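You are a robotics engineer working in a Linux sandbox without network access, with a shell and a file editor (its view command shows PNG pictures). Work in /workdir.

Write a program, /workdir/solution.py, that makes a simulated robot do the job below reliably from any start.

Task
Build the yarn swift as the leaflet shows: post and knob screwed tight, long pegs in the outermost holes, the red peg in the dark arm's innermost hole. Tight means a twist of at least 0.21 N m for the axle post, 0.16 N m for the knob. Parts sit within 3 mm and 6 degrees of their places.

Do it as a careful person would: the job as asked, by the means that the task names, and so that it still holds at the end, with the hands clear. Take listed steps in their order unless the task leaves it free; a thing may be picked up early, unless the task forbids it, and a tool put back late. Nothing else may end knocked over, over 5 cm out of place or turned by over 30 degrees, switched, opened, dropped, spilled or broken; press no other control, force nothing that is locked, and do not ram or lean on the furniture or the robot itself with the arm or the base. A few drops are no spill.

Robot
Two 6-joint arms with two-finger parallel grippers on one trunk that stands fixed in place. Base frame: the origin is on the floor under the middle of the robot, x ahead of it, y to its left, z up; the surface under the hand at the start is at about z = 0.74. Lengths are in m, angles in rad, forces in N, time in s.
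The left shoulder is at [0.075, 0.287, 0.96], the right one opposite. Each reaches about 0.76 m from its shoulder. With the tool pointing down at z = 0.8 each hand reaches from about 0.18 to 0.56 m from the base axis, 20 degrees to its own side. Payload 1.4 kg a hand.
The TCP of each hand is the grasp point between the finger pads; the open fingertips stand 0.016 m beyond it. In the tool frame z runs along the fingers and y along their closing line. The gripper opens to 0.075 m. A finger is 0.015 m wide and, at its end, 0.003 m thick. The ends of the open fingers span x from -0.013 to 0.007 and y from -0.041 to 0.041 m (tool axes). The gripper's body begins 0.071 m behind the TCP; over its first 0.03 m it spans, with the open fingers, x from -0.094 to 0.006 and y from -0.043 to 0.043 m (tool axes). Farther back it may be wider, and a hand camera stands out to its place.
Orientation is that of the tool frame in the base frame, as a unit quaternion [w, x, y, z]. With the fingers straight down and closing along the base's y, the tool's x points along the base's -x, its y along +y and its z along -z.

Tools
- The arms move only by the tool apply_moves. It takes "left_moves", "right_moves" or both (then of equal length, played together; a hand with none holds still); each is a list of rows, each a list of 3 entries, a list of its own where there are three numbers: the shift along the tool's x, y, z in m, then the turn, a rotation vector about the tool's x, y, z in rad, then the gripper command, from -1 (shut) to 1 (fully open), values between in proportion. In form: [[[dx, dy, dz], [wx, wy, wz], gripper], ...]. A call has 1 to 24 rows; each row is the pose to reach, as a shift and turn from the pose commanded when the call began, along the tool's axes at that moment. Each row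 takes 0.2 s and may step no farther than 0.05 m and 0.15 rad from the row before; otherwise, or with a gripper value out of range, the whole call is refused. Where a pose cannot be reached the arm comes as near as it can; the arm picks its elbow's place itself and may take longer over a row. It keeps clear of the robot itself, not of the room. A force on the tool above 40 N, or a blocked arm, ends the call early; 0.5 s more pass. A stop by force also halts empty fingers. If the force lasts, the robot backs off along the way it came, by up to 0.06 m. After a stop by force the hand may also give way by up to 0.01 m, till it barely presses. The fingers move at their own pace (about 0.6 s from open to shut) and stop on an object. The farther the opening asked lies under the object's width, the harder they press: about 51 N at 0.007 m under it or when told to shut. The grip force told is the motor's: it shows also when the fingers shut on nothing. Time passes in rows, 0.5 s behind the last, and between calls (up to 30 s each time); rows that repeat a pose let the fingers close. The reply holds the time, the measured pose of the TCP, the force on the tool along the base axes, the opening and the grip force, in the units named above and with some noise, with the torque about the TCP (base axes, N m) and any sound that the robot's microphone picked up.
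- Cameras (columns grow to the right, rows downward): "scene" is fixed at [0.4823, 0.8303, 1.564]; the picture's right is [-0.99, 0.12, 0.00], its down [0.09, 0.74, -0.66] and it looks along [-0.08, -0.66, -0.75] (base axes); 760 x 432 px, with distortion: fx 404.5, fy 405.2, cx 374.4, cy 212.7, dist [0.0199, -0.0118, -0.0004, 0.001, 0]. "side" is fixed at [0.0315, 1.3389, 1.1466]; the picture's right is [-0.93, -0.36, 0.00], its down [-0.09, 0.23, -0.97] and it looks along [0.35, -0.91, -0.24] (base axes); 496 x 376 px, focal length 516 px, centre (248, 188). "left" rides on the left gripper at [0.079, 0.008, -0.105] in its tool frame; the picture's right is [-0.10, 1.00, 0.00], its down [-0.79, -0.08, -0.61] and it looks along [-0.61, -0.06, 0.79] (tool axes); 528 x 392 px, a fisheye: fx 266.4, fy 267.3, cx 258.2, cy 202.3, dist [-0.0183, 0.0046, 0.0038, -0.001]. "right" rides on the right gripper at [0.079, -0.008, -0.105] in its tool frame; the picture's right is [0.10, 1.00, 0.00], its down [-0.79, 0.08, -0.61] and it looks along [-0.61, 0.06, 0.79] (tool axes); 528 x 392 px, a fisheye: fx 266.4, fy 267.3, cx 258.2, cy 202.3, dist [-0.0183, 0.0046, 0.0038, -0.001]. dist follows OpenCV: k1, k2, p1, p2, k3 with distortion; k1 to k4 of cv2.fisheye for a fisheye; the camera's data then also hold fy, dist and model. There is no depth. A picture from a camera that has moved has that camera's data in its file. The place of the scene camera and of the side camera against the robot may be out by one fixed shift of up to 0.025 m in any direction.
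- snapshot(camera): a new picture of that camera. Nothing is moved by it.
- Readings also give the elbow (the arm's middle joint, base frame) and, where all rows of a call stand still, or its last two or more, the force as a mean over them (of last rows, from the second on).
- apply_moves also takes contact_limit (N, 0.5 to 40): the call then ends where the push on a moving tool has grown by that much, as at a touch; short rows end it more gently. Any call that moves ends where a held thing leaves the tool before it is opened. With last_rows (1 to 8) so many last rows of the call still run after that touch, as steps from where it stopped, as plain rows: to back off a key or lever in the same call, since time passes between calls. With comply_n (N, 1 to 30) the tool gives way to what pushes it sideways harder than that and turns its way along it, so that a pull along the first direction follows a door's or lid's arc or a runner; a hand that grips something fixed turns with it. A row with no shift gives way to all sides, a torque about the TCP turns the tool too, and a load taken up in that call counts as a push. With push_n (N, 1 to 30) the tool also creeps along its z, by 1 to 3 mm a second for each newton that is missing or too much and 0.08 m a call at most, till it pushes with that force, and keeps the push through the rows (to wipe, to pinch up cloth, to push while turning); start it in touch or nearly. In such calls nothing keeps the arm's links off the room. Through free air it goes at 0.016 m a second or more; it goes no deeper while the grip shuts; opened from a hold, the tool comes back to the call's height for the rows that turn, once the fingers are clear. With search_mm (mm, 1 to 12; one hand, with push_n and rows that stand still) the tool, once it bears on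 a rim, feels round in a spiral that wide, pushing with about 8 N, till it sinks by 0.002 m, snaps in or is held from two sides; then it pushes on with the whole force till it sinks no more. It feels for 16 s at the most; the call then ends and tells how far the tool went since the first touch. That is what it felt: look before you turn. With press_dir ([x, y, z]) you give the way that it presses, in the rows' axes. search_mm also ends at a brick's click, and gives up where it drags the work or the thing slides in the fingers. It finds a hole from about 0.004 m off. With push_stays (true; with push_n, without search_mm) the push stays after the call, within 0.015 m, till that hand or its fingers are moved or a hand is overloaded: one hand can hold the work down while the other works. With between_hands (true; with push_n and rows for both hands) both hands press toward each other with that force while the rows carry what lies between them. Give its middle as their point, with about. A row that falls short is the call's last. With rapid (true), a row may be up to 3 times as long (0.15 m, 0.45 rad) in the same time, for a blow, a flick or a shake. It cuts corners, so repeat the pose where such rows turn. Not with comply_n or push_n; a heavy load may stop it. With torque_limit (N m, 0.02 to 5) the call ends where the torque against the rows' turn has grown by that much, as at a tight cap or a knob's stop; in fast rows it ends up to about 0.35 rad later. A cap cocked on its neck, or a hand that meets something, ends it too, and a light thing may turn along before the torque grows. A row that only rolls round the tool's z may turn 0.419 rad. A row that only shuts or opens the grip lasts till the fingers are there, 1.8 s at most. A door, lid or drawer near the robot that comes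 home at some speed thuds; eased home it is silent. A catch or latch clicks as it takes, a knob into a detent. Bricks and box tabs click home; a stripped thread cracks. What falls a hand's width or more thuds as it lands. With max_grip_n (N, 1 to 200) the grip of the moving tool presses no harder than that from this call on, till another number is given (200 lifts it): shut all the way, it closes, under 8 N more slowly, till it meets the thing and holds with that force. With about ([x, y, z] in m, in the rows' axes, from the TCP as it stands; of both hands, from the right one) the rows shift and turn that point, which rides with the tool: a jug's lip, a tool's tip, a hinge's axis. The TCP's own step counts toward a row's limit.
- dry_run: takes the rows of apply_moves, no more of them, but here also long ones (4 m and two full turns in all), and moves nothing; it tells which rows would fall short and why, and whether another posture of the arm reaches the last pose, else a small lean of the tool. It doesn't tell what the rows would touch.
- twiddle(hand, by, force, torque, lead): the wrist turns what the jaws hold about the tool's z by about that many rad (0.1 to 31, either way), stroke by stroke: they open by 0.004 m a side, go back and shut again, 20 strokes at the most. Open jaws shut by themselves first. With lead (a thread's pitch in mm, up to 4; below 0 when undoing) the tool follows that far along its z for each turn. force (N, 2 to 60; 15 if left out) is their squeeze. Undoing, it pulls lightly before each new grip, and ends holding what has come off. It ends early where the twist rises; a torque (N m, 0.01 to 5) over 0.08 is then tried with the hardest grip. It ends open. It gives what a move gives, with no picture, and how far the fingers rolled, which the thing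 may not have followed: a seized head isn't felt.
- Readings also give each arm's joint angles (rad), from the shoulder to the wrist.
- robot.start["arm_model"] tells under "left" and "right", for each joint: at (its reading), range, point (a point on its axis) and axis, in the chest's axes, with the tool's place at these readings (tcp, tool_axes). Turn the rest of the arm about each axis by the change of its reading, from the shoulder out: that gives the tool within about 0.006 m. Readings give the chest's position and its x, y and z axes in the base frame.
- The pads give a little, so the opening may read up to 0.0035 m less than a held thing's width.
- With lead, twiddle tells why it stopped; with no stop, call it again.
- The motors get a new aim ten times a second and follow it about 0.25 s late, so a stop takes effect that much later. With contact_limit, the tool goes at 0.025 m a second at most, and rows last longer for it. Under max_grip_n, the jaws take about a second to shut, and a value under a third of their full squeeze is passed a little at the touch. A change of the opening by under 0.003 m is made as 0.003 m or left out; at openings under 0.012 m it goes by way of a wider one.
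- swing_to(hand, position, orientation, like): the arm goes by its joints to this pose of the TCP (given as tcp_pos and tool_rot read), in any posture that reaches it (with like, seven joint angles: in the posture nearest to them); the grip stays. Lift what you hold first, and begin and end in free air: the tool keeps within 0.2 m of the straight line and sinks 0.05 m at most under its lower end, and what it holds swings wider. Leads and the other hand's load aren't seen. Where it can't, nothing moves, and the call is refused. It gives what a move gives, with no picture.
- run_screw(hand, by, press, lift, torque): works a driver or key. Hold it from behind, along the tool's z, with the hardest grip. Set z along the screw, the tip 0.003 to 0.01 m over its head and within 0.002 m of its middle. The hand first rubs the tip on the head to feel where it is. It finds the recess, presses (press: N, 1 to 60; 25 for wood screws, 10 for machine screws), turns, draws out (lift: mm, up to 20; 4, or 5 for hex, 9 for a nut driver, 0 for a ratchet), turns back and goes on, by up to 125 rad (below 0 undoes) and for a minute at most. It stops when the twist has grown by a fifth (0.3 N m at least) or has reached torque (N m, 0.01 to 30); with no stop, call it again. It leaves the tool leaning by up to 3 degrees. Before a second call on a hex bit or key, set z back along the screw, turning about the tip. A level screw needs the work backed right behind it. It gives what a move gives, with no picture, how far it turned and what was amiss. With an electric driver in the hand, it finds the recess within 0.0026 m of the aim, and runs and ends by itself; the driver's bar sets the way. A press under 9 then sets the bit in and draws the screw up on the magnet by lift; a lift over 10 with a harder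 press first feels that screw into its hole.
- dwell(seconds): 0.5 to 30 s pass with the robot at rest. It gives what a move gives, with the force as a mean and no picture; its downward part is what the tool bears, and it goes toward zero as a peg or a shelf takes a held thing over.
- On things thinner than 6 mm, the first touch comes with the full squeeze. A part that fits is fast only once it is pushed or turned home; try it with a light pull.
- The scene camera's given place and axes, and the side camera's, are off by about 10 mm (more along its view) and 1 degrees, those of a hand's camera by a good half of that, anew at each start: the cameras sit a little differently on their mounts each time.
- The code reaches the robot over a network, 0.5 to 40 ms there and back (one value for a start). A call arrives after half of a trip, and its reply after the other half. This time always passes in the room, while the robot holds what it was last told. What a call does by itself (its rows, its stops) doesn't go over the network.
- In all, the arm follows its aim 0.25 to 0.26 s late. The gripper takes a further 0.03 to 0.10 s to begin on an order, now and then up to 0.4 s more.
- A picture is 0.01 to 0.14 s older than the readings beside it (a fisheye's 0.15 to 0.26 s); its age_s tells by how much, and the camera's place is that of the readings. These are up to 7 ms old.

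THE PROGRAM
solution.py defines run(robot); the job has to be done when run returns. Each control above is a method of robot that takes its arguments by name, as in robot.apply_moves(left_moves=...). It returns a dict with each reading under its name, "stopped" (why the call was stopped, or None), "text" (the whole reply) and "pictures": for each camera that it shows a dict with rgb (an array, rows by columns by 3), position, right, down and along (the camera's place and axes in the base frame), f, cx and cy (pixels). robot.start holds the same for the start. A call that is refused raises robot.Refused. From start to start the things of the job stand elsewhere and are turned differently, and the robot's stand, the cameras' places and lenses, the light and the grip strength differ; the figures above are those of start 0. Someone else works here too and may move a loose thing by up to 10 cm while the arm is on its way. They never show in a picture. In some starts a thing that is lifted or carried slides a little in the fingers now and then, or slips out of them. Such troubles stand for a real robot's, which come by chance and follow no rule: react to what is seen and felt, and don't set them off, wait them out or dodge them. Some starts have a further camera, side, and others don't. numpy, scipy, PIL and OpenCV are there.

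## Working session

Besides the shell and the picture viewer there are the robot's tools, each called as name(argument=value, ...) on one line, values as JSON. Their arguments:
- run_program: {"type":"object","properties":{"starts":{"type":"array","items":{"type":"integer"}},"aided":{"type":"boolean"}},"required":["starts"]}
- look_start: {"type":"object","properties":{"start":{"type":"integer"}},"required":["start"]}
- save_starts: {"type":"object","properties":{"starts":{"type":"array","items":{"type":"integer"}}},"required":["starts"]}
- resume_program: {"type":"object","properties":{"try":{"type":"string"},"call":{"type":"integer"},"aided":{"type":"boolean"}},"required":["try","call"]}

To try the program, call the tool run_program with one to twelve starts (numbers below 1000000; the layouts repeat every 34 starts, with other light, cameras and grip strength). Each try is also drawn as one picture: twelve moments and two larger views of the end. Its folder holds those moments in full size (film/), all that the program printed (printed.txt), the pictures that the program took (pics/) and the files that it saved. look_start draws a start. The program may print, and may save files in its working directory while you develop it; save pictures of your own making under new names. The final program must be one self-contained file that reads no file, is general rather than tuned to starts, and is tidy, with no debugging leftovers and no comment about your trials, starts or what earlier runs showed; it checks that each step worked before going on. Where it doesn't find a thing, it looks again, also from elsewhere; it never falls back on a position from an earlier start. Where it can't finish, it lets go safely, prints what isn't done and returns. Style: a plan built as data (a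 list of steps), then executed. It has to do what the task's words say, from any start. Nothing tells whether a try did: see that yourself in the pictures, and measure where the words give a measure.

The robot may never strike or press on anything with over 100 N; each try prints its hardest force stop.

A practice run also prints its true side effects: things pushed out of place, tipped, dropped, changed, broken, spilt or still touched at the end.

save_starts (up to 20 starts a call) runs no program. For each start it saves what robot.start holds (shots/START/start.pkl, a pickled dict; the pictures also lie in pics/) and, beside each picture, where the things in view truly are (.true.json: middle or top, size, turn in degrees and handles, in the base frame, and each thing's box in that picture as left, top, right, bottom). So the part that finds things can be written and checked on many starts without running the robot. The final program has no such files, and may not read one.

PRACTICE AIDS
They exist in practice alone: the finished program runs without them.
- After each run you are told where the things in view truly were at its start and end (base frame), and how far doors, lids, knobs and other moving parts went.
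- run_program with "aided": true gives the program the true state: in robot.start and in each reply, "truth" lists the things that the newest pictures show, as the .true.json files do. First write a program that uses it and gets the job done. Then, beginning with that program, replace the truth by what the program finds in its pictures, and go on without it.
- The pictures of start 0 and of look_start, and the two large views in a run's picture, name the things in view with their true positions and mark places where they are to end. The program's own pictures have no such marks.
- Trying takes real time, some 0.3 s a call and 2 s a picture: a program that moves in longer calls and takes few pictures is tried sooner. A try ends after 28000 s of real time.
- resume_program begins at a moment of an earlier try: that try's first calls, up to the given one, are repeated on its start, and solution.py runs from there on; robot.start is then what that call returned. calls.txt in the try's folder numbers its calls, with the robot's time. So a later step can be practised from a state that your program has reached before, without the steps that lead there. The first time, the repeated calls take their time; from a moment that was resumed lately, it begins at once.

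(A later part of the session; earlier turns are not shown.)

```bash
cd /workdir && ls && wc -l src/*.py && cat x.py && cat src/z_plan.py
```

```text
__pycache__
bak
build.py
dev.py
e1.py
e10.py
e11.py
e2.py
e3.py
e4.py
e5.py
e6.py
e7.py
e8.py
e9.py
ed.py
exp
fake.py
k0.py
km.py
lay.py
lg.py
mont.py
nt.sh
old
pics
runs
shots
solution.py
src
start0
swift.py
t1.py
t10.py
t11.py
t12.py
t2.py
t3.py
t4.py
t5.py
t6.py
t7.py
t8.py
t9.py
tab.py
tr.py
v
x.py
   144 src/a_geom.py
   107 src/b_arm.py
   164 src/c_shapes.py
   162 src/d_view.py
   288 src/e_world.py
   161 src/f_find.py
   142 src/g_space.py
   141 src/h_rig.py
   177 src/i_eyes.py
   207 src/j_grasps.py
    67 src/k_site.py
   155 src/l_hands.py
   242 src/m_fitting.py
   218 src/n_builder.py
    46 src/z_plan.py
  2421 total
from dev import *
import traceback,builtins
def print(*a,flush=True): builtins.print(*a,file=open('notes.txt','a'),flush=True)
class Job(Builder):
    def note(s,*w): print(f'[{s.robot.n}]',*[mmdeg(x) if isinstance(x,np.ndarray) and x.shape==(6,) else round(float(x),3) if isinstance(x,float) else x for x in w],flush=True)
    def look(s,arm):
        v=super().look(arm); cv2.imwrite(f'k{s.robot.n:04d}.jpg',draw(s.world,v,2))
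        held=s.world.held_by(arm); tr=s.robot.log[-1][2].get('truth')
        if held: s.note('  held',held.name,offset(getattr(s,'was',{}).get(held.name,held.local),held.local),s.world.support(v,[held]).get(held)and np.round(s.world.support(v,[held])[held],2)); s.was={held.name:held.local}
        else: s.was={}
        return v
    def follow_up(s,v,root):
        s.note('ASTRAY',root.name,np.round(list(s.world.support(v,[root]).values()),2),np.round(coverage(v,root,BLUE),2),root.pose[:3,3]); super().follow_up(v,root); s.note('   ->',None if root.state is None else root.pose[:3,3])
    def send(s,arm,aims,**o):
        ok=super().send(arm,aims,**o)
        if not ok and not o: s.note('STOP',s.reply['stopped'],[l for l in s.reply['text'].split('\n') if not l.startswith(('left_','right_','chest','time'))])
        return ok
    def mark(s,name): save(s,name+'.pkl'); print('MARK',name,'call',s.robot.n,flush=True)
def resume(robot,f,n):
    L=Log(robot); j=load(Job,'/workdir/runs/'+f+'.pkl',L); L.n=n; j.take(robot.start); return L,j
def go(robot,src=None,n=0,first=0,last=99):
    t0=time.time(); L,j=resume(robot,src,n) if src else (L:=Log(robot),Job(L)); tr=[]
    try:
        for i,step in list(enumerate(PLAN))[first:last]:
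            for k in range(ATTEMPTS):
                try: getattr(j,step.action)(*step.arguments); break
                except Trouble as e: print(f'[{L.n}] TROUBLE',step.text,':',e,flush=True); tr.append(f'{L.n} {e}'); j.recover()
            else: print('GAVE UP',step.text); tr.append('GAVE UP'); carry_out(j,PLAN[-1]); break
            j.mark(f's{i+1}')
    finally: L.save(); builtins.print(f'END calls {L.n} real {time.time()-t0:.0f}s cpu {time.process_time():.0f}s',[t[:44] for t in tr[:5]],len(tr),tr[-1:]==['GAVE UP'])


# ---------------------------------------------------------------- the job

Step = namedtuple("Step", "text action arguments")
# The twists lie well above those asked for, since the joints' friction is read with them.
PLAN = [
    Step("look over the table", "survey", ()),
    Step("choose where to build", "lay_out", ()),
    Step("bring all parts within reach", "gather", ()),
    Step("set out the base", "set_out", ("base",)),
    Step("cross the foot over the base", "fit", ("foot",)),
    Step("screw the axle post tight", "screw", ("post", 0.36)),
    Step("put the first washer on", "fit", ("washer 1",)),
    Step("put the dark arm on", "fit", ("dark arm",)),
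    Step("cross the light arm over it", "fit", ("light arm",)),
    Step("put the second washer on", "fit", ("washer 2",)),
    Step("screw the knob tight", "screw", ("knob", 0.31)),
    *[Step(f"press {name} into an outermost hole", "plug", (name, "outermost")) for name in LONG_PEGS],
    Step("find the dark arm's innermost hole", "find_inner_hole", ()),
    Step("press the red peg into it", "plug", ("red peg", "innermost")),
    Step("turn the arms in line with the base", "square_rotor", ()),
    Step("take the hands clear", "withdraw", ()),
]
ATTEMPTS = 6


def carry_out(builder, step):
    for _ in range(ATTEMPTS):
        try:
            getattr(builder, step.action)(*step.arguments)
            return True
        except Trouble as trouble:
            print(f"{step.text}: {trouble}")
            builder.recover()
    return False


def run(robot):
    builder = Builder(robot)
    for number, step in enumerate(PLAN):
        if not carry_out(builder, step):
            carry_out(builder, PLAN[-1])
            print("Not done:", "; ".join(step.text for step in PLAN[number:-1]))
            return
    print("The swift is built.")
```

```bash
cd /workdir && cat src/m_fitting.py
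```

```text
# ---------------------------------------------------------------- fitting parts into their seats

SEARCH = [np.zeros(3)] * 2 + [radius * MM * spins(2, 2.4 * k)[:, 0]
                              for k, radius in enumerate(np.linspace(0.7, 2.2, 10))]
# Height of the TCP over a screw's underside while it is turned.
SCREW_GRIP = {POST: 0.034, KNOB: 0.025}
# The angle by which the rotor tips between its washers when one arm is pressed down.
ROTOR_PLAY = 3.3 * DEG


def place_at(parts, part, seat):
    pose = parts[seat.parent].pose @ seat.local
    return Place(equivalents(part.shape, pose), seat.depth + 0.02, 10 * DEG if part.shape in SCREW_GRIP else PI)


class Fitting(Descent):
    """Brings a held part down into a seat; where it catches, it is lifted and tried a little aside."""

    def __init__(self, rig, arm, part, seat, pose):
        super().__init__(rig, arm)
        self.part, self.seat, self.parent = part, seat, rig.parts[seat.parent]
        self.local, self.tipped = inv(self.parent.pose) @ pose, frame()
        self.aside, self.tries = np.zeros(3), iter(SEARCH)

    def home(self):
        if self.parent.root.state is None:
            raise Trouble(f"the {self.parent.name} has moved")
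        return self.parent.pose @ self.tipped @ self.local

    def tool(self, height):
        return shifted(self.home(), self.aside + height * Z) @ inv(self.part.local)

    def height(self):
        return (self.part.pose - self.home())[2, 3]

    def approach(self):
        self.rig.rest(self.rig.world.other(self.arm))
        self.rig.go(self.arm, self.tool(self.seat.depth + 0.025))
        self.rig.look(self.arm)
        self.through_air(self.tool(self.seat.depth + 0.014))
        self.through_air(self.tool(self.seat.depth + 0.005))
        self.rig.look(self.arm)

    def look_again(self):
        self.aside = next(self.tries, None)
        if self.aside is None:
            raise Trouble(f"the {self.part.name} doesn't go in")
        self.rig.world.loosen(self.parent.root, JOSTLED / 3)
        self.rig.look(self.arm)

    def lower(self, enough=1.2 * MM):
        """For a loose fit."""
        self.approach()
        lift = 0.017
        while (before := self.height()) > enough:
            miss = self.to(self.tool(max(before - 0.011, -0.005)), lift, 0.0015)
            self.rig.note("lower", offset(self.home(), self.part.pose), self.aside)
            lift = 0
            if self.height() > max(enough, before - 0.003):
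                self.learn(miss * [1, 1, 0, 0, 0, 0])
                self.look_again()
                lift = 0.019
        self.rig.world.loosen(self.parent.root, JOSTLED)

    def press(self, forces):
        """Presses for as long as the part sinks, and harder while it isn't home."""
        for force in forces:
            before = np.inf
            while -0.006 < self.height() < before - 0.7 * MM:
                before = self.height()
                self.rig.slide(self.arm, self.arm.bearing_down(self.tool(before), force), pace=0.003)
                self.rig.note("press", force, offset(self.home(), self.part.pose), self.rig.reading(self.arm, "contact_force"))
            if self.height() < 2.5 * MM:
                return

    def tip_rotor(self):
        self.tipped = frame(axes=rot(ROTOR_PLAY * np.cross(Z, unit(self.local[:3, 3] * [1, 1, 0]))))

    def enter(self):
        """For a peg's tight fit in the rotor, which first tips as far as it can."""
        self.approach()
        depth, force = self.seat.depth, 11
        while True:
            self.to(self.tool(depth - 0.002), 0.008, 0.0015)
            self.tip_rotor()
            self.to(self.tool(depth - 0.006))
            self.press([force])
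            if -0.006 < self.height() < depth - 0.006 and norm((self.part.pose - self.home())[:2, 3]) < 0.008:
                return
            self.tipped, force = frame(), min(force + 1, 16)
            self.to(self.tool(depth + 0.008))
            self.rig.world.loosen(self.parent.mover, ROTOR_BUMPED)
            self.look_again()
            self.through_air(self.tool(depth + 0.004))

    def press_home(self, forces):
        """Presses a peg that stands in its hole, and lets the rotor come level again."""
        self.tip_rotor()
        self.press(forces)
        self.tipped, self.aside = frame(), np.zeros(3)
        self.rig.slide(self.arm, self.tool(0.002), pace=0.003)
        self.rig.world.loosen(self.parent.mover, ROTOR_BUMPED)
        self.rig.world.loosen(self.parent.root, JOSTLED)


class Fitter(Hands):
    """Screws, turns the rotor and checks seats."""

    def confirm(self, arm, part, seat):
        """Checks by a picture that a part which was let go sits in its seat."""
        turn = heading(inv(seat.local) @ part.local)
        local = seat.local @ frame(axes=spins(2, turn if part.shape.round else turn - wrap(turn, PI)))
        self.world.loosen(part, spread(2, 2))
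        view = self.look(arm)
        miss = offset(local, part.local)
        miss[2] = max(miss[2], 0)
        self.note("seat", part.name, miss, self.verdict(view, part))
        if norm(miss[:3]) > 3 * MM or norm(miss[3:]) > 4 * DEG or self.verdict(view, part) is False:
            raise Trouble(f"the {part.name} isn't in its seat")
        self.world.pin(part, local, spread(0.2, 0.2))
        if part.shape.round:
            part.state = seat.local

    def turning_range(self, arm, part, seat, grasp):
        """The pose from which a screw can be turned farthest clockwise, and that angle."""
        place = place_at(self.parts, part, seat)
        scores = rate(self.space(part), arm, part.shape, place, grasp[None])[:, 0]
        good = scores > scores.max() - 0.6
        runs = [np.argmin(np.r_[good[start::-1], good[:start:-1]]) for start in range(len(good))]
        if max(runs) < 4:
            raise Trouble("there is no room to turn the hand")
        return place.poses[np.argmax(runs)], (max(runs) - 1) * 2 * PI / len(good)

    def stroke(self, arm, part, seat, span, wanted):
        """Turns a gripped screw clockwise by span, bearing down on it. Tells whether it got tight."""
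        axis = apply(self.parts[seat.parent].pose, seat.local[:3, 3])
        yaw, height = heading(arm.pose), arm.pose[2, 3] - axis[2]

        def tool(angle, force):
            return arm.bearing_down(frame(axis + height * Z, tool_axes(yaw + PI - angle)), force)

        self.slide(arm, tool(0, 12), pace=0.004)
        free = self.trace(arm, tool(np.r_[np.arange(0.1, span, 0.1), span], 12), torque_limit=0.12)
        angle, twists = span / 2 + wrap(yaw - heading(arm.pose) - span / 2), [0, 0]
        self.note("stroke", angle, self.reading(arm, "moment"), self.reading(arm, "contact_force"), offset(tool(angle, 0), arm.pose), height)
        while not free and angle < span and np.mean(twists[-2:]) < wanted:
            angle += 0.03
            self.slide(arm, tool(angle, 24), pace=0.005)
            twists.append(self.reading(arm, "moment")[2])
        if not free:
            self.note("twists", np.round(twists, 2).tolist(), self.reading(arm, "contact_force"), offset(tool(angle, 0), arm.pose))
        self.slide(arm, frame(axis + (height + 0.002) * Z, tool_axes(heading(arm.pose) + PI)), pace=0.005)
        return np.mean(twists[-2:]) >= wanted

    def screw_down(self, arm, part, seat, wanted):
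        """Turns a screw that stands on its thread until it takes the twist wanted."""
        world, grasp = self.world, frame(SCREW_GRIP[part.shape] * Z, DOWN)
        start, span = self.turning_range(arm, part, seat, grasp)
        yaw = heading(start)
        if arm not in self.shut:
            self.reach_for(arm, part, inv(part.pose) @ frame(part.pose[:3, 3], start[:3, :3]) @ grasp, HOVER)
            self.close_on(arm, part)
        for _ in range(25):
            left = span + wrap(heading(arm.pose) + PI - yaw + span / 2) - span / 2
            tight = self.stroke(arm, part, seat, left, wanted)
            self.open_hand(arm)
            world.loosen(part.root, JOSTLED)
            world.loosen(part, spread((0, 0, 1), 0))
            if part.shape is KNOB:
                world.loosen(self.parts["dark arm"], ROTOR_BUMPED / 2)
            if tight:
                return
            back = span / 2 + wrap(yaw - PI - heading(arm.pose) - span / 2)
            self.trace(arm, frame(part.pose[:3, 3], spins(2, yaw - np.r_[np.arange(back, 0, -0.12), 0, 0])) @ grasp)
            self.look(arm)
            self.slide(arm, frame(part.pose[:3, 3], spins(2, yaw)) @ grasp)
            self.close_on(arm, part)
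        raise Trouble(f"the {part.name} doesn't get tight")

    def rotor_angle(self):
        return heading(inv(self.parts["base"].pose) @ self.parts["dark arm"].pose)

    def rotor_turned(self, angle):
        """The dark arm's pose on the post if the rotor is turned on by an angle."""
        return frame(axes=spins(2, angle)) @ self.parts["dark arm"].local

    def supposing_turn(self, angle):
        return self.world.supposing(self.parts["dark arm"], self.rotor_turned(angle))

    def plan_sweep(self, angle):
        """The best hand, bar and grasp with which to lead the rotor through an angle."""
        options = []
        for bar in (self.parts["dark arm"], self.parts["light arm"]):
            grasps, merits = GRASPS[bar.shape]
            radii = np.abs(grasps[:, 0, 3])
            grasps, merits = grasps[radii > 0.05], (merits + 25 * radii)[radii > 0.05]
            for arm in self.arms:
                scores = 0
                for share in np.linspace(0, 1, 6):
                    with self.supposing_turn(share * angle):
                        place = as_it_lies(bar.shape, bar.pose)
                        scores = np.minimum(scores, rate(self.space(), arm, bar.shape, place, grasps))
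                way, index = np.unravel_index((scores + merits).argmax(), scores.shape)
                options.append((scores[way, index] + merits[index], arm, bar, (frame(), HALF_TURN)[way] @ grasps[index]))
        return max(options, key=lambda option: option[0])

    def sweep(self, angle):
        """Leads the rotor round with the fingers astride one of its arms."""
        for angle in (angle, angle / 2):
            score, arm, bar, grasp = self.plan_sweep(angle)
            if np.isfinite(score):
                break
        else:
            raise Trouble("no hand can turn the rotor")
        self.note("sweep", angle / DEG, arm.name, bar.name, grasp[:3, 3], score)
        self.reach_for(arm, bar, grasp, HOVER)
        self.open_hand(arm, bar.shape.width + 0.004)
        hub, start = bar.pose[:3, 3], arm.pose
        angles = np.r_[strung([0], [angle + math.copysign(0.04, angle)], 0.05)[1:, 0], angle + math.copysign(0.04, angle)]
        aim = self.aimed(arm)
        self.trace(arm, [turned(aim, hub, step * Z) for step in angles])
        bar.mover.state = self.rotor_turned(heading(arm.pose @ inv(start)))
        self.open_hand(arm, opening_for(bar.shape))
        self.lift(arm, HOVER)
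        self.world.loosen(self.parts["dark arm"], ROTOR_BUMPED)
        self.world.loosen(bar.root, JOSTLED)
        self.look(arm)

    def turn_rotor(self, target, tolerance):
        """Turns the rotor until the dark arm stands at an angle to the base."""
        for _ in range(7):
            angle = wrap(target - self.rotor_angle())
            self.note("rotor", angle / DEG)
            if abs(angle) < tolerance:
                return
            self.sweep(angle / math.ceil(abs(angle) / (0.6 * PI)))
        raise Trouble("the rotor doesn't stay where it is turned")

    def note(self, *what):
        pass
```

```bash
cd /workdir && cat src/n_builder.py
```

```text
# ---------------------------------------------------------------- the steps

class Builder(Fitter):
    """The kinds of step. Each goes on from whatever state the belief tells and checks its result."""

    def __init__(self, robot):
        super().__init__(robot)
        self.site, self.holder_home, self.holes = None, None, {}
        self.seats = {"outermost": OUTER_SEATS}

    def spots(self, space, part, clear_of=None):
        """Places on the table where a part is in nobody's way."""
        poses = free_poses(space, part.shape)
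        poses = poses[hinders(part.name, poses, self.site) > 0.025]
        if clear_of:
            poses = poses[gap_between(poses, part.shape, clear_of) > 0.1]
        return [as_it_lies(part.shape, pose) for pose in poses]

    def plan(self, part, goal, direct=True, clear_of=None):
        space, source = self.space(part), as_it_lies(part.shape, part.pose)
        if part.name in SEATS and part.parent:
            source = source._replace(rise=SEATS[part.name].depth + 0.02)
        return plan_hop(space, self.arms, part, source, goal, lambda: self.spots(space, part, clear_of), direct)

    def set_aside(self, arm, part):
        """Puts a held part down at a free place near by."""
        places = self.spots(self.space(part), part)
        places.sort(key=lambda place: norm(place.poses[0, :3, 3] - part.pose[:3, 3]))
        for place in places:
            if self.ratings(arm, part, place).max() > -1:
                return self.put_down(arm, part, place)
        raise Trouble(f"there is no place for the {part.name}")

    def empty_hands(self):
        for arm in self.arms:
            if part := self.world.held_by(arm):
                self.set_aside(arm, part)

    def goal_for(self, part):
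        if part.name == "base":
            return as_it_lies(BASE, self.site)
        return place_at(self.parts, part, SEATS[part.name])._replace(
            poses=equivalents(part.shape, self.site @ in_swift(part.name)))

    def loose_parts(self):
        return [part for part in self.obstacles() if part.name in SEATS and part.parent is None]

    def free_up(self, part):
        """For a part that no hand can take up: drags it, or else takes a neighbour away."""
        root, drag = part.root, None
        if root is part:
            drag = self.plan_drag(part, 0.09)
        elif root.shape is HOLDER and norm(root.pose[:3, 3] - self.holder_home) < 0.017:
            drag = self.plan_drag(part, 0.026)
        if drag:
            return self.drag(root, *drag)
        gaps = {other: gap_between(other.pose, other.shape, part) for other in self.loose_parts() if other is not part}
        for other in sorted(gaps, key=gaps.get):
            if gaps[other] < 0.08 and (hop := self.plan(other, self.goal_for(other), False, part)):
                self.note("aside", other.name)
                self.pick(other, hop)
                return self.put_down(hop.arm, other, hop.target)
        raise Trouble(f"no hand can get at the {part.name}")

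    def take_up(self, part, goal, direct=True):
        """Picks a part up for the next hop toward its goal."""
        self.empty_hands()
        for _ in range(5):
            self.locate(part)
            if hop := self.plan(part, goal, direct):
                self.note("hop", part.name, hop.arm.name, hop.grasp[:3, 3], lean(hop.grasp), hop.target.poses[0][:3, 3])
                self.pick(part, hop)
                return hop
            self.free_up(part)
        raise Trouble(f"no hand can take the {part.name} there")

    def bring(self, part, goal):
        """Gets a part into a hand that can take it to its goal, and tells which hand."""
        for _ in range(6):
            if part.parent in self.arms and np.isfinite(self.ratings(part.parent, part, goal)).any():
                return part.parent
            hop = self.take_up(part, goal)
            if hop.target is not goal:
                self.put_down(hop.arm, part, hop.target)
        raise Trouble(f"the {part.name} doesn't stay in the hand as needed")

    def prepare(self, part):
        """Finds what is missing and takes loose parts off the site."""
        self.locate(part, self.parts["base"])
        if part.name != "base":
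            self.site = self.parts["base"].pose
        for other in self.loose_parts():
            stays = other.state is None or other is part and other.shape is not FOOT
            if not stays and hinders(other.name, other.pose, self.site) < 0.012:
                hop = self.take_up(other, self.goal_for(other), direct=False)
                self.put_down(hop.arm, other, hop.target)

    def lay_out(self):
        self.locate(self.parts["base"], self.parts["holder"])
        self.site = choose_site(self.world, self.room)
        if self.holder_home is None:
            self.holder_home = self.parts["holder"].pose[:3, 3]

    def gather(self):
        """Drags in the parts that lie out of reach while the table is still open."""
        self.empty_hands()
        for part in self.loose_parts():
            for _ in range(4):
                if part.state is not None and not np.isfinite(self.access(part)):
                    self.free_up(part)
        self.lay_out()

    def set_out(self, name):
        base = self.parts[name]
        self.prepare(base)

        def off_site():
            miss = offset(self.site, base.pose)
            return base.parent or norm(miss[:2]) > 0.008 or abs(wrap(heading(base.pose) - heading(self.site), PI)) > 5 * DEG

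        if off_site():
            goal = self.goal_for(base)
            self.put_down(self.bring(base, goal), base, goal)
        if base.state is None or off_site():
            raise Trouble("the base isn't at its site")

    def fitting(self, part, seat):
        arm = self.bring(part, place_at(self.parts, part, seat))
        return Fitting(self, arm, part, seat, self.best_pose(arm, part, place_at(self.parts, part, seat)))

    def fit(self, name):
        part, seat = self.parts[name], SEATS[name]
        self.prepare(part)
        fitting = self.fitting(part, seat)
        fitting.lower()
        self.let_go(fitting.arm, part, fitting.parent, seat.depth + 0.02)
        if self.parts["dark arm"].parent and name != "dark arm":
            self.world.loosen(self.parts["dark arm"], ROTOR_BUMPED / 3)
        self.confirm(fitting.arm, part, seat)

    def screw(self, name, twist):
        part, seat = self.parts[name], SEATS[name]
        self.prepare(part)
        arm = self.world.arms["left"]
        if part.parent is not self.parts[seat.parent]:
            arm = self.bring(part, place_at(self.parts, part, seat))
            start, _ = self.turning_range(arm, part, seat, inv(part.local))
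            fitting = Fitting(self, arm, part, seat, start)
            fitting.lower(seat.depth - 0.004)
            self.world.attach(part, fitting.parent)
        self.screw_down(arm, part, seat, twist)
        self.lift(arm, 0.05)
        self.confirm(arm, part, seat)

    def choose_hole(self, part, seats):
        """A free hole and the quarter of the rotor's turn at which the peg goes in best."""
        options = []
        for target in np.arange(4) * PI / 2:
            angle = wrap(target - self.rotor_angle())
            with self.supposing_turn(angle):
                space = self.space(part)
                source = rate_all(space, self.arms, part.shape, as_it_lies(part.shape, part.pose))
                for seat in seats:
                    if not any(seat is taken for taken in self.holes.values()):
                        goal = rate_all(space, self.arms, part.shape, place_at(self.parts, part, seat))
                        score = max((source + goal).max(), goal.max() - 3 * HOP_COST) - 0.15 * abs(angle)
                        score -= 30 * max(0, 0.26 - (self.parts[seat.parent].pose @ seat.local)[0, 3])
                        options.append((score, target, seat))
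        self.note("holes", sorted(round(option[0], 1) for option in options)[-4:])
        return max(options, key=lambda option: option[0])[1:]

    def find_inner_hole(self):
        """Tells on which side of the post the dark arm has its extra hole."""
        self.locate(self.parts["base"])
        arm, views = self.parts["dark arm"], []
        for view in self.look_from_afar(arm.pose[:3, 3]):
            views.append(view)
            self.refit(views)
            contrasts = [hole_contrast(views, arm.pose @ seat.local) for seat in INNER_SEATS]
            self.note("inner", np.array(contrasts))
            if len(views) > 1 and max(contrasts) > 0.1 + 2 * min(contrasts):
                self.seats["innermost"] = [INNER_SEATS[np.argmax(contrasts)]]
                return
        raise Trouble("the innermost hole isn't to be seen")

    def plug(self, name, kind):
        part = self.parts[name]
        self.prepare(part)
        if part.root is self.parts["base"]:
            seat = self.holes[name]
            hop = self.plan(part, place_at(self.parts, part, seat))
            if hop is None:
                raise Trouble(f"no hand can press the {name} again")
            self.grip(part, hop)
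            fitting = Fitting(self, hop.arm, part, seat, self.parts[seat.parent].pose @ seat.local @ frame(axes=spins(2, heading(inv(self.parts[seat.parent].pose) @ part.pose))))
            fitting.press_home([17, 20, 24])
        else:
            self.holes.pop(name, None)
            target, seat = self.choose_hole(part, self.seats[kind])
            if abs(wrap(target - self.rotor_angle())) > 10 * DEG:
                self.empty_hands()
                self.turn_rotor(target, 10 * DEG)
            self.holes[name] = seat
            fitting = self.fitting(part, seat)
            fitting.enter()
            fitting.press_home([14, 17, 20])
        self.let_go(fitting.arm, part, fitting.parent, 0.05)
        self.confirm(fitting.arm, part, seat)

    def square_rotor(self):
        self.turn_rotor(self.rotor_angle() - wrap(self.rotor_angle(), PI), 3 * DEG)

    def withdraw(self):
        self.empty_hands()
        for arm in self.arms:
            self.rest(arm)
```

```bash
cd /workdir && cat src/l_hands.py src/k_site.py
```

```text
# ---------------------------------------------------------------- picking and placing

# What the pads leave open of a gripped part's pose, in the tool's axes.
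BETWEEN_PADS = spread((np.inf, 0.3, np.inf), (0.3, np.inf, 0.3))


class Hands(Eyes):
    """Takes parts up and sets them down."""

    def reach_for(self, arm, part, grasp, rise):
        """Brings the open fingers down around a part, looking on the way."""
        spots, descent = part.shape.balls[:, :3], Descent(self, arm)
        planned = apply(part.pose, spots)

        def tool(height):
            if part.root.state is None or norm(apply(part.pose, spots) - planned).max() > 0.012:
                raise Trouble(f"the {part.name} has moved")
            return shifted(part.pose @ grasp, height * Z)

        self.rest(self.world.other(arm))
        self.openings[arm] = opening_for(part.shape)
        self.go(arm, tool(rise))
        self.look(arm)
        descent.through_air(tool(0.02))
        self.look(arm)
        descent.through_air(tool(0.005))
        descent.to(tool(0), pace=0.001)

    def close_on(self, arm, part):
        self.shut_hand(arm)
        if not self.grips(arm, part):
            raise Trouble(f"the fingers missed the {part.name}")

    def grip(self, part, hop):
        world, arm = self.world, hop.arm
        self.reach_for(arm, part, hop.grasp, hop.source.rise)
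        self.close_on(arm, part)
        world.attach(part, arm)
        world.loosen(part, spread((1, 3, 1), (2, 1, 2)))
        world.pin(part, inv(hop.grasp), BETWEEN_PADS)

    def pick(self, part, hop):
        self.grip(part, hop)
        self.slide(hop.arm, shifted(self.aimed(hop.arm), hop.source.rise * Z), pace=0.006)
        self.look(hop.arm)

    def let_go(self, arm, part, parent, rise):
        """Opens the fingers and lifts them off."""
        self.world.attach(part, parent)
        self.open_hand(arm)
        self.lift(arm, rise)

    def ratings(self, arm, part, place):
        """Scores for the poses of a place, with the part held as it is."""
        return rate(self.space(), arm, part.shape, place, inv(part.local)[None])[:, 0]

    def best_pose(self, arm, part, place):
        scores = self.ratings(arm, part, place)
        if not np.isfinite(scores).any():
            raise Trouble(f"the {part.name} can't be brought there as it is held")
        return place.poses[scores.argmax()]

    def put_down(self, arm, part, place):
        pose, descent = self.best_pose(arm, part, place), Descent(self, arm)
        self.rest(self.world.other(arm))
        self.go(arm, shifted(pose, place.rise * Z) @ inv(part.local))
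        self.look(arm)
        descent.through_air(shifted(pose, 0.012 * Z) @ inv(part.local))
        descent.to(shifted(pose, -0.004 * Z) @ inv(part.local))
        self.let_go(arm, part, None, rise_over(part.shape, pose))
        self.world.loosen(part, spread(2, 3))
        lay(self.world, part, stance_of(part))
        self.look(arm)

    def access(self, part):
        """The score of the best grasp on a part where it lies."""
        return rate_all(self.space(part), self.arms, part.shape, as_it_lies(part.shape, part.pose)).max()

    def best_touch(self, root, point, shift):
        """Score, hand and tool frame for dragging a part by a point."""
        crowded, free = self.space(), self.space(*self.family(root))
        options = []
        for arm in self.arms:
            tools, scores = touches(arm, point)
            for space, share in ((crowded, 0), (free, 0.5), (free, 1)):
                scores += ease(arm, shifted(tools, share * shift), 0.03, 0.01) / 2
                if np.isfinite(scores).any():
                    joints = arm.joints_for(shifted(tools, share * shift + 0.012 * Z))[0]
                    clearance = space.clearance(arm, joints, 0.0)
                    scores += np.where(clearance > 0.008, 100 * np.minimum(clearance, 0.012), -np.inf)
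            options.append((scores.max(), arm, tools[scores.argmax()]))
        return max(options, key=lambda option: option[0])

    def plan_drag(self, part, length):
        """The hand, its frame and the shift that drag a part, or its holder, to a better place."""
        root, free = part.root, self.space(*self.family(part.root))

        def worth(pose):
            with self.world.supposing(root, pose):
                return max(self.access(part), -4) - 20 * awkwardness(part)

        def room_left(poses):
            balls = balls_at(root.shape, poses)
            return min(free.around(balls).min(), self.room.read(self.room.inland, balls).min() - 0.015)

        enough, now, options = min(0.008, room_left(root.pose) - MM), worth(root.pose), []
        for point in touch_points(root):
            for shift in np.concatenate([size * spins(2, np.arange(12) * PI / 6)[..., 0] for size in (length / 2, length)]):
                poses = dragged(root, point, shift)
                if room_left(poses) > enough and (value := worth(poses[-1])) > now + 0.2:
                    options.append((value + 30 * point[2] - 5 * norm(shift), point, shift))
        for _, point, shift in sorted(options, key=lambda option: -option[0]):
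            score, arm, tool = self.best_touch(root, point, shift)
            if np.isfinite(score):
                return arm, inv(root.pose) @ tool, shift
        return None

    def drag(self, root, arm, touch, shift):
        """Slides a part along the table, with the shut fingertips on its top."""
        self.note("drag", root.name, arm.name, touch[:3, 3], lean(root.pose @ touch), shift)
        self.rest(self.world.other(arm))
        self.openings[arm] = 0.004
        self.shut_hand(arm)
        self.go(arm, shifted(root.pose @ touch, 0.03 * Z))
        self.look(arm)
        if root.state is None:
            raise Trouble(f"the {root.name} has moved")
        tool, descent = root.pose @ touch, Descent(self, arm)
        descent.through_air(shifted(tool, 0.012 * Z))
        tool = nudge(tool, -descent.lag)
        self.slide(arm, tool, arm.bearing_down(tool, 7), pace=0.004)
        self.note("down", offset(root.pose @ touch, arm.pose), self.reading(arm, "contact_force"))
        self.trace(arm, arm.bearing_down(shifted(tool, strung(0 * shift, shift, 0.004)), 7))
        self.note("dragged", offset(root.pose @ touch, arm.pose), self.reading(arm, "contact_force"))
        self.lift(arm, 0.04, pace=0.006)
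        self.open_hand(arm)
        self.world.forget(root)
        self.locate(root)
        self.note("now", root.pose[:3, 3] - root.last_seen[:3, 3])

    def recover(self):
        """After a trouble: opens the hands that carry nothing and raises both."""
        for arm in self.arms:
            part = self.world.held_by(arm)
            if part and not self.grips(arm, part):
                self.world.forget(part)
            with suppress(Trouble):
                self.resync(arm)
                if not self.world.held_by(arm):
                    self.open_hand(arm)
                if arm.pose[2, 3] < 0.97:
                    self.lift(arm, 0.065, pace=0.006)
                    self.look(arm)


# ---------------------------------------------------------------- the swift, and where to build it

QUARTER_TURN = spins(2, PI / 2)
# A part's pose in the part that bears it, and how far above that the two first meet.
Seat = namedtuple("Seat", "parent local depth")
SEATS = {
    "foot": Seat("base", frame(axes=QUARTER_TURN), 0.024),
    "post": Seat("base", frame(0.024 * Z), 0.012),
    "washer 1": Seat("post", frame(0.045 * Z), 0.0495),
    "dark arm": Seat("post", frame(0.053 * Z), 0.0415),
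    "light arm": Seat("dark arm", frame(axes=QUARTER_TURN), 0.0315),
    "washer 2": Seat("post", frame(0.073 * Z), 0.0215),
    "knob": Seat("post", frame(0.082 * Z), 0.0125),
}
OUTER_SEATS = [Seat(arm, frame((x, 0, 0.003)), 0.017)
               for arm in ("dark arm", "light arm") for x in (OUTER_HOLE, -OUTER_HOLE)]
INNER_SEATS = [Seat("dark arm", frame((x, 0, 0.003)), 0.017) for x in (INNER_HOLE, -INNER_HOLE)]
ROTOR_RADIUS = 0.211


def in_swift(name):
    """A part's pose in the base's frame when the swift is built."""
    return frame() if name == "base" else in_swift(SEATS[name].parent) @ SEATS[name].local


def hinders(name, poses, sites):
    """Whether a loose part lies where parts that go in before it will be."""
    order = ["base", *SEATS, name]
    earlier = [other for other in order[:order.index(name)] if not SHAPES[other].round]
    if name != "base":
        earlier = set(earlier + ["foot"]) - {name}
    shape, gap = SHAPES[name], np.inf
    for other in earlier:
        local = apply(inv(sites @ in_swift(other)) @ poses, shape.balls[:, :3])
        column = SHAPES[other].bounds + [0, 0, 0, 0, 0, 1, 0]
        room_for_hand = 0.025 if shape.round and other.endswith("arm") else 0
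        gap = np.minimum(gap, (distance_to(local, column) - shape.balls[:, 3]).min(-1) - room_for_hand)
    return gap


def choose_site(world, room):
    """A pose for the base where the rotor can turn, both hands can work and little is in the way."""
    base, holder = world.parts["base"], world.parts["holder"]
    sites = frame(GRID[77:98:2, 164:250:3].reshape(-1, 1, 3), spins(2, np.arange(12) * PI / 12))
    sites = np.concatenate([base.pose[None], sites.reshape(-1, 4, 4)])
    hubs, pegs = sites[:, :3, 3], apply(holder.pose, [slot[:3, 3] for slot in IN_HOLDER.values()])
    space = Space(room, [part for part in world.known() if part.root is holder])
    feet, rotor = (np.concatenate([balls_at(SHAPES[name], sites @ in_swift(name)) for name in names], 1)
                   for names in (("base", "foot"), ("dark arm", "light arm")))
    free_radius = np.min([hubs[:, 0] - SHELF[0] - SHELF[3], room.around(hubs + 0.077 * Z),
                          norm(hubs[:, None, :2] - pegs[:, :2]).min(1) - 0.008], 0)

    def excess(values, limit, scale):
        return (np.maximum(0, values - limit) / scale) ** 2

    cost = 0.8 * (np.arange(len(sites)) > 0)
    cost += excess(ROTOR_RADIUS + 0.024, free_radius, 0.005)
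    cost += excess(0.045, np.minimum(space.around(rotor).min(1), space.around(feet).min(1)), 0.014)
    cost += excess(0.02, room.read(room.inland, feet).min(1), 0.006)
    cost += excess(from_shoulder(hubs, 1), 0.37, 0.02) + excess(from_shoulder(hubs, -1), 0.58, 0.04)
    for part in world.known():
        if part.name in SEATS:
            gap = hinders(part.name, part.pose, sites)
            cost += np.clip((0.025 - gap) / 0.01, 0, 1) * (0.8 if part.shape.round else 1.5)
    return sites[cost.argmin()]
```

```bash
cd /workdir && cat src/h_rig.py src/i_eyes.py
```

```text
# ---------------------------------------------------------------- talking to the robot

ROWS_PER_CALL = 24


class Rig:
    """Moves the arms in terms of their true poses and keeps the belief up with the readings."""

    def __init__(self, robot):
        self.robot, self.world, self.room = robot, World(SHAPES), Room()
        self.arms, self.parts = list(self.world.arms.values()), self.world.parts
        self.aims, self.openings, self.shut = {}, dict.fromkeys(self.arms, FULL_GAP), set()
        self.take(robot.start)
        for arm in self.arms:
            self.resync(arm)

    def take(self, reply):
        self.reply = reply
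        for arm in self.arms:
            joints = np.delete(self.reading(arm, "joint angles"), 2)
            # The position of the TCP is read more finely than the joints are.
            slopes = joint_jacobian(arm.side, joints)[:3]
            miss = self.reading(arm, "tcp_pos") - forward(arm.side, joints)[0][:3, 3]
            joints += slopes.T @ np.linalg.solve(slopes @ slopes.T + 0.04 * np.eye(3), miss)
            self.world.move_arm(arm, joints)
            arm.gap = float(self.reading(arm, "finger_gap"))

    def reading(self, arm, name):
        return np.array(self.reply[f"{arm.name}_{name}"])

    def call(self, control, **arguments):
        try:
            self.take(getattr(self.robot, control)(**arguments))
        except self.robot.Refused as refusal:
            raise Trouble(f"{control} was refused: {refusal}") from refusal
        return self.reply

    def picture(self, arm):
        picture = self.robot.snapshot(camera=arm.name)["pictures"][arm.name]
        return View(picture, arm, self.world.other(arm))

    def resync(self, arm):
        self.aims[arm] = forward(arm.side, arm.joints)[0]

    def send(self, arm, aims, **options):
        """Plays frames, given as the tool is read, as rows. Tells whether all were played."""
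        for first in range(0, len(aims), ROWS_PER_CALL):
            batch = aims[first:first + ROWS_PER_CALL]
            steps = inv(self.aims[arm]) @ batch
            grip = -1 if arm in self.shut else 2 * self.openings[arm] / FULL_GAP - 1
            rows = [[step[:3, 3].tolist(), rotvec(step).tolist(), grip] for step in steps]
            reply = self.call("apply_moves", **{f"{arm.name}_moves": rows}, **options)
            self.aims[arm] = batch[-1]
            if reply["stopped"] or "out of reach" in reply["text"]:
                self.resync(arm)
                return False
        return True

    def follow(self, arm, path, speed=1.0):
        """Goes along postures, easing in and out."""
        tools = forward(arm.side, path)[0]
        steps = inv(tools[:-1]) @ tools[1:]
        rows = np.r_[0, np.cumsum(np.maximum(norm(steps[:, :3, 3]) / 0.04, norm(rotvec(steps)) / 0.12) + 1e-9)]
        count = math.ceil(rows[-1] / speed) + 2
        pace = np.minimum(np.minimum(np.arange(count) + 1, np.arange(count)[::-1] + 1), 3).cumsum()
        places = np.r_[pace, pace[-1]] / pace[-1] * rows[-1]
        joints = np.stack([np.interp(places, rows, column) for column in path.T], -1)
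        if not self.send(arm, forward(arm.side, joints)[0]):
            raise Trouble(f"the {arm.name} arm was stopped on its way")
        lag = offset(self.aims[arm], forward(arm.side, arm.joints)[0])
        if norm(lag[:3]) > 0.012 or norm(lag[3:]) > 2.5 * DEG:
            self.resync(arm)

    def obstacles(self, *without):
        return [part for part in self.world.known() if part.root.parent is None and part not in without]

    def go_to(self, arm, joints):
        """Takes a free path to a posture."""
        load = self.world.held_by(arm)
        space = Space(self.room, self.obstacles(), [(arm, arm.joints) for arm in self.arms])
        gap = arm.gap if arm in self.shut else self.openings[arm]
        path = find_path(space, arm, joints, gap, load, self.world.random)
        self.follow(arm, path, 0.6 if load else 1.0)

    def go(self, arm, tool):
        self.go_to(arm, np.clip(arm.joints_for(tool)[0], LOWEST + 0.01, HIGHEST - 0.01))

    def aimed(self, arm):
        """The true pose that the present command stands for."""
        return arm.tool_at(backward(arm.side, self.aims[arm])[0])

    def trace(self, arm, tools, **options):
        """Plays true poses as rows."""
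        return self.send(arm, forward(arm.side, arm.joints_for(np.asarray(tools))[0])[0], **options)

    def slide(self, arm, *tools, pace=0.012):
        """Goes in straight lines from pose to pose."""
        rows = [self.aimed(arm)]
        for tool in tools:
            start, twist = rows[-1], offset(rows[-1], tool)
            count = math.ceil(max(norm(twist[:3]) / pace, norm(twist[3:]) / 0.08, 1))
            rows += [nudge(start, twist * share) for share in np.linspace(0, 1, count + 1)[1:]] + [tool]
        if not self.trace(arm, rows[1:]):
            raise Trouble(f"the {arm.name} arm was stopped on its way")

    def shut_hand(self, arm):
        self.shut.add(arm)
        self.send(arm, np.array([self.aims[arm]] * 3))

    def open_hand(self, arm, opening=None):
        self.shut.discard(arm)
        self.openings[arm] = opening or self.openings[arm]
        self.send(arm, np.array([self.aims[arm]] * 3))

    def grips(self, arm, part):
        return abs(arm.gap - part.shape.width + 0.001) < 0.005

    def lift(self, arm, height, pace=0.012):
        self.slide(arm, shifted(arm.pose, height * Z), pace=pace)


class Descent:
    """Lowers a hand step by step, learning how far it comes to rest from its command."""

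    def __init__(self, rig, arm):
        self.rig, self.arm, self.lag, self.steps = rig, arm, np.zeros(6), 0

    def to(self, tool, lift=0.0, pace=0.002):
        """Comes down on a pose, after first rising over it if a lift is given."""
        aim = nudge(tool, -self.lag)
        self.rig.slide(self.arm, *[shifted(aim, lift * Z)] * (lift > 0), aim, pace=pace)
        return offset(tool, self.arm.pose)

    def learn(self, miss):
        self.steps += 1
        self.lag += np.clip(miss, -spread(10, 2), spread(10, 2)) / min(self.steps, 3)

    def through_air(self, tool, pace=0.004):
        self.learn(self.to(tool, pace=pace))


# ---------------------------------------------------------------- looking

# Poses at which the hands rest and from which they look over the table: x, y, heading and tilt.
RESTS = {"left": (0.25, 0.46, 0.7, 0), "right": (0.26, -0.3, 0, 0)}
LOOKOUTS = {
    "left": [(0.27, 0.3, 0, 0), (0.3, 0.12, -1.6, 0), (0.42, 0.1, -0.55, 0.4), (0.46, 0.3, 0, 0.6),
             (0.42, 0.5, 0.5, 0.4), (0.3, 0.46, 1.5, 0), (0.4, 0.34, -1, 0.25)],
    "right": [(0.27, -0.28, 0, 0), (0.3, -0.12, 1.6, 0), (0.42, -0.1, 0.55, 0.4), (0.46, -0.26, 0, 0.6),
              (0.36, -0.22, -0.9, 0.2)],
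}
CREEP = spread(0.7, 1.0)
SLIP = spread(5, 8)
JOSTLED = spread((1, 1, 0), (0, 0, 0.7))
NUDGED = spread((5, 5, 0), (0, 0, 4))
ROTOR_BUMPED = spread(0, (0.2, 0.2, 3))


def lookout(x, y, yaw, tilt):
    return frame((x, y, 1.0), tool_axes(yaw, tilt))


class Eyes(Rig):
    """Finds the parts and keeps track of them."""

    def __init__(self, robot):
        super().__init__(robot)
        self.sought = []
        for arm in self.arms:
            arm.table_tone = table_tone(robot.start["pictures"][arm.name])

    def rest(self, arm):
        pose = lookout(*RESTS[arm.name])
        if norm(offset(arm.pose, pose)) > 0.2 or norm(arm.pose[:3, 3] - pose[:3, 3]) > 0.03:
            self.go(arm, pose)

    def space(self, *without):
        """For planning: what is in the way of a hand while the other one rests."""
        postures = [(arm, arm.joints_for(lookout(*RESTS[arm.name]))[0]) for arm in self.arms]
        return Space(self.room, self.obstacles(*without), postures)

    def missing(self):
        return [part for part in self.parts.values() if part.root.state is None]

    def family(self, bearer):
        return [part for part in self.world.known() if part.rides_on(bearer)]

    def find_missing(self, views):
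        for part in self.parts.values():
            if part.state is None and part.parent is None:
                if part.name not in IN_HOLDER or self.parts["holder"].state is not None:
                    find(self.world, views, part)
        self.take(self.reply)

    def survey(self):
        """Calibrates both arms on the long parts, maps the table and finds all parts."""
        world, views = self.world, []
        for arm in self.arms[::-1]:
            self.rest(arm)
        for arm in self.arms:
            for pose in LOOKOUTS[arm.name]:
                self.go(arm, lookout(*pose))
                views.append(view := self.picture(arm))
                world.fit(view, [arm])
                view.mask_robot()
                world.fit(view, world.known())
                for part in self.missing():
                    if not part.shape.round:
                        find(world, [view], part)
            self.rest(arm)
        self.refit(views)
        for part in self.parts.values():
            world.forget(part)
        self.find_missing(views)
        self.refit(views)
        for view in views:
            self.room.add(view)
        self.room.map_edges(world.known())

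    def look_from_afar(self, spot):
        """Yields pictures from all lookouts, those near a spot first; never twice from one place."""
        stations = [(arm, lookout(*pose)) for arm in self.arms for pose in LOOKOUTS[arm.name]]
        stations.sort(key=lambda station: norm(apply(station[1], (-0.18, 0, 0.24)) - spot))
        for arm, pose in stations:
            with suppress(Trouble):
                self.rest(self.world.other(arm))
                self.go(arm, nudge(pose, self.world.random.uniform(-1, 1, 6) * spread((20, 30, 0), (0, 0, 8))))
                yield self.look(arm)

    def locate(self, *needed):
        """Looks for the parts that are needed or have newly gone missing."""
        def wanted():
            return [part for part in self.missing() if part in needed or part not in self.sought]

        views = []
        for view in self.look_from_afar(wanted()[0].root.last_seen[:3, 3]) if wanted() else ():
            views.append(view)
            self.find_missing(views)
            if not wanted():
                break
        self.sought = self.missing()
        for part in wanted():
            raise Trouble(f"the {part.name} isn't to be seen")

    def refit(self, views):
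        for view in views:
            self.world.revisit(view)
            self.world.fit(view, self.world.known())
        self.take(self.reply)

    def verdict(self, view, part):
        """Whether a picture shows a part where it is thought to be; None if it can't tell."""
        share, length = self.world.support(view, [part]).get(part, (0, 0))
        table, in_view = coverage(view, part, BLUE)
        if length < (14 if part.shape.round else 45):
            return None
        if share < 0.35 or table > 0.3 and in_view > 0.3 and share < 0.6:
            return False
        return True if share > 0.5 else None

    def look(self, arm):
        """Corrects the belief by a new picture, and finds again what has moved."""
        world, view, held = self.world, self.picture(arm), self.world.held_by(arm)
        if held:
            if not self.grips(arm, held):
                raise Trouble(f"the {held.name} has slipped out")
            world.loosen(held, CREEP)
        parts, before = [part for part in world.known() if part.root.parent in (None, arm)], world.remember()
        world.fit(view, parts)
        doubted = [part.mover for part in parts
                   if (part is part.mover or not part.shape.round) and self.verdict(view, part) is False]
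        astray = [part for part in parts if part in doubted]
        if astray:
            world.recall(before)
            world.fit(view, [part for part in parts if part.mover not in astray])
        for mover in astray:
            if mover.root.state is not None:
                self.follow_up(view, mover)
        return view

    def follow_up(self, view, mover):
        """Tries poses near by for a part that doesn't show as expected; forgets it if it is gone."""
        world, parts = self.world, [part for part in self.world.known() if part.mover is mover]
        believed, bare = world.remember(), coverage(view, mover, BLUE)[0] > 0.3

        def edges():
            return sum(evidence(world, view, part) for part in parts)

        def colours():
            return sum(colour_at(view, part.shape.colour, apply(part.pose, part.shape.balls[:, :3])).sum()
                       for part in parts)

        def scan(moves, measure):
            def measured(local):
                with world.supposing(mover, local):
                    return measure()
            mover.state = max(mover.local @ moves, key=measured)

        world.fit(view, parts)
        unmoved, merit = world.remember(), edges()
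        world.recall(believed)
        if mover is mover.root:
            world.loosen(mover, SLIP if mover.parent else NUDGED)
        else:
            scan(frame(axes=spins(2, DEG * outward(3, 20))), colours)
            world.loosen(mover, ROTOR_BUMPED)
        world.fit(view, parts)
        if mover is mover.root and not mover.shape.round:
            scan(frame(np.outer(outward(1.5 * MM, 20), X)), edges)
            world.loosen(mover, JOSTLED)
            world.fit(view, parts)
        if edges() < merit + 4:
            world.recall(unmoved)
        if bare and mover.parent is None and not self.verdict(view, mover):
            world.recall(believed)
            world.forget(mover)
```

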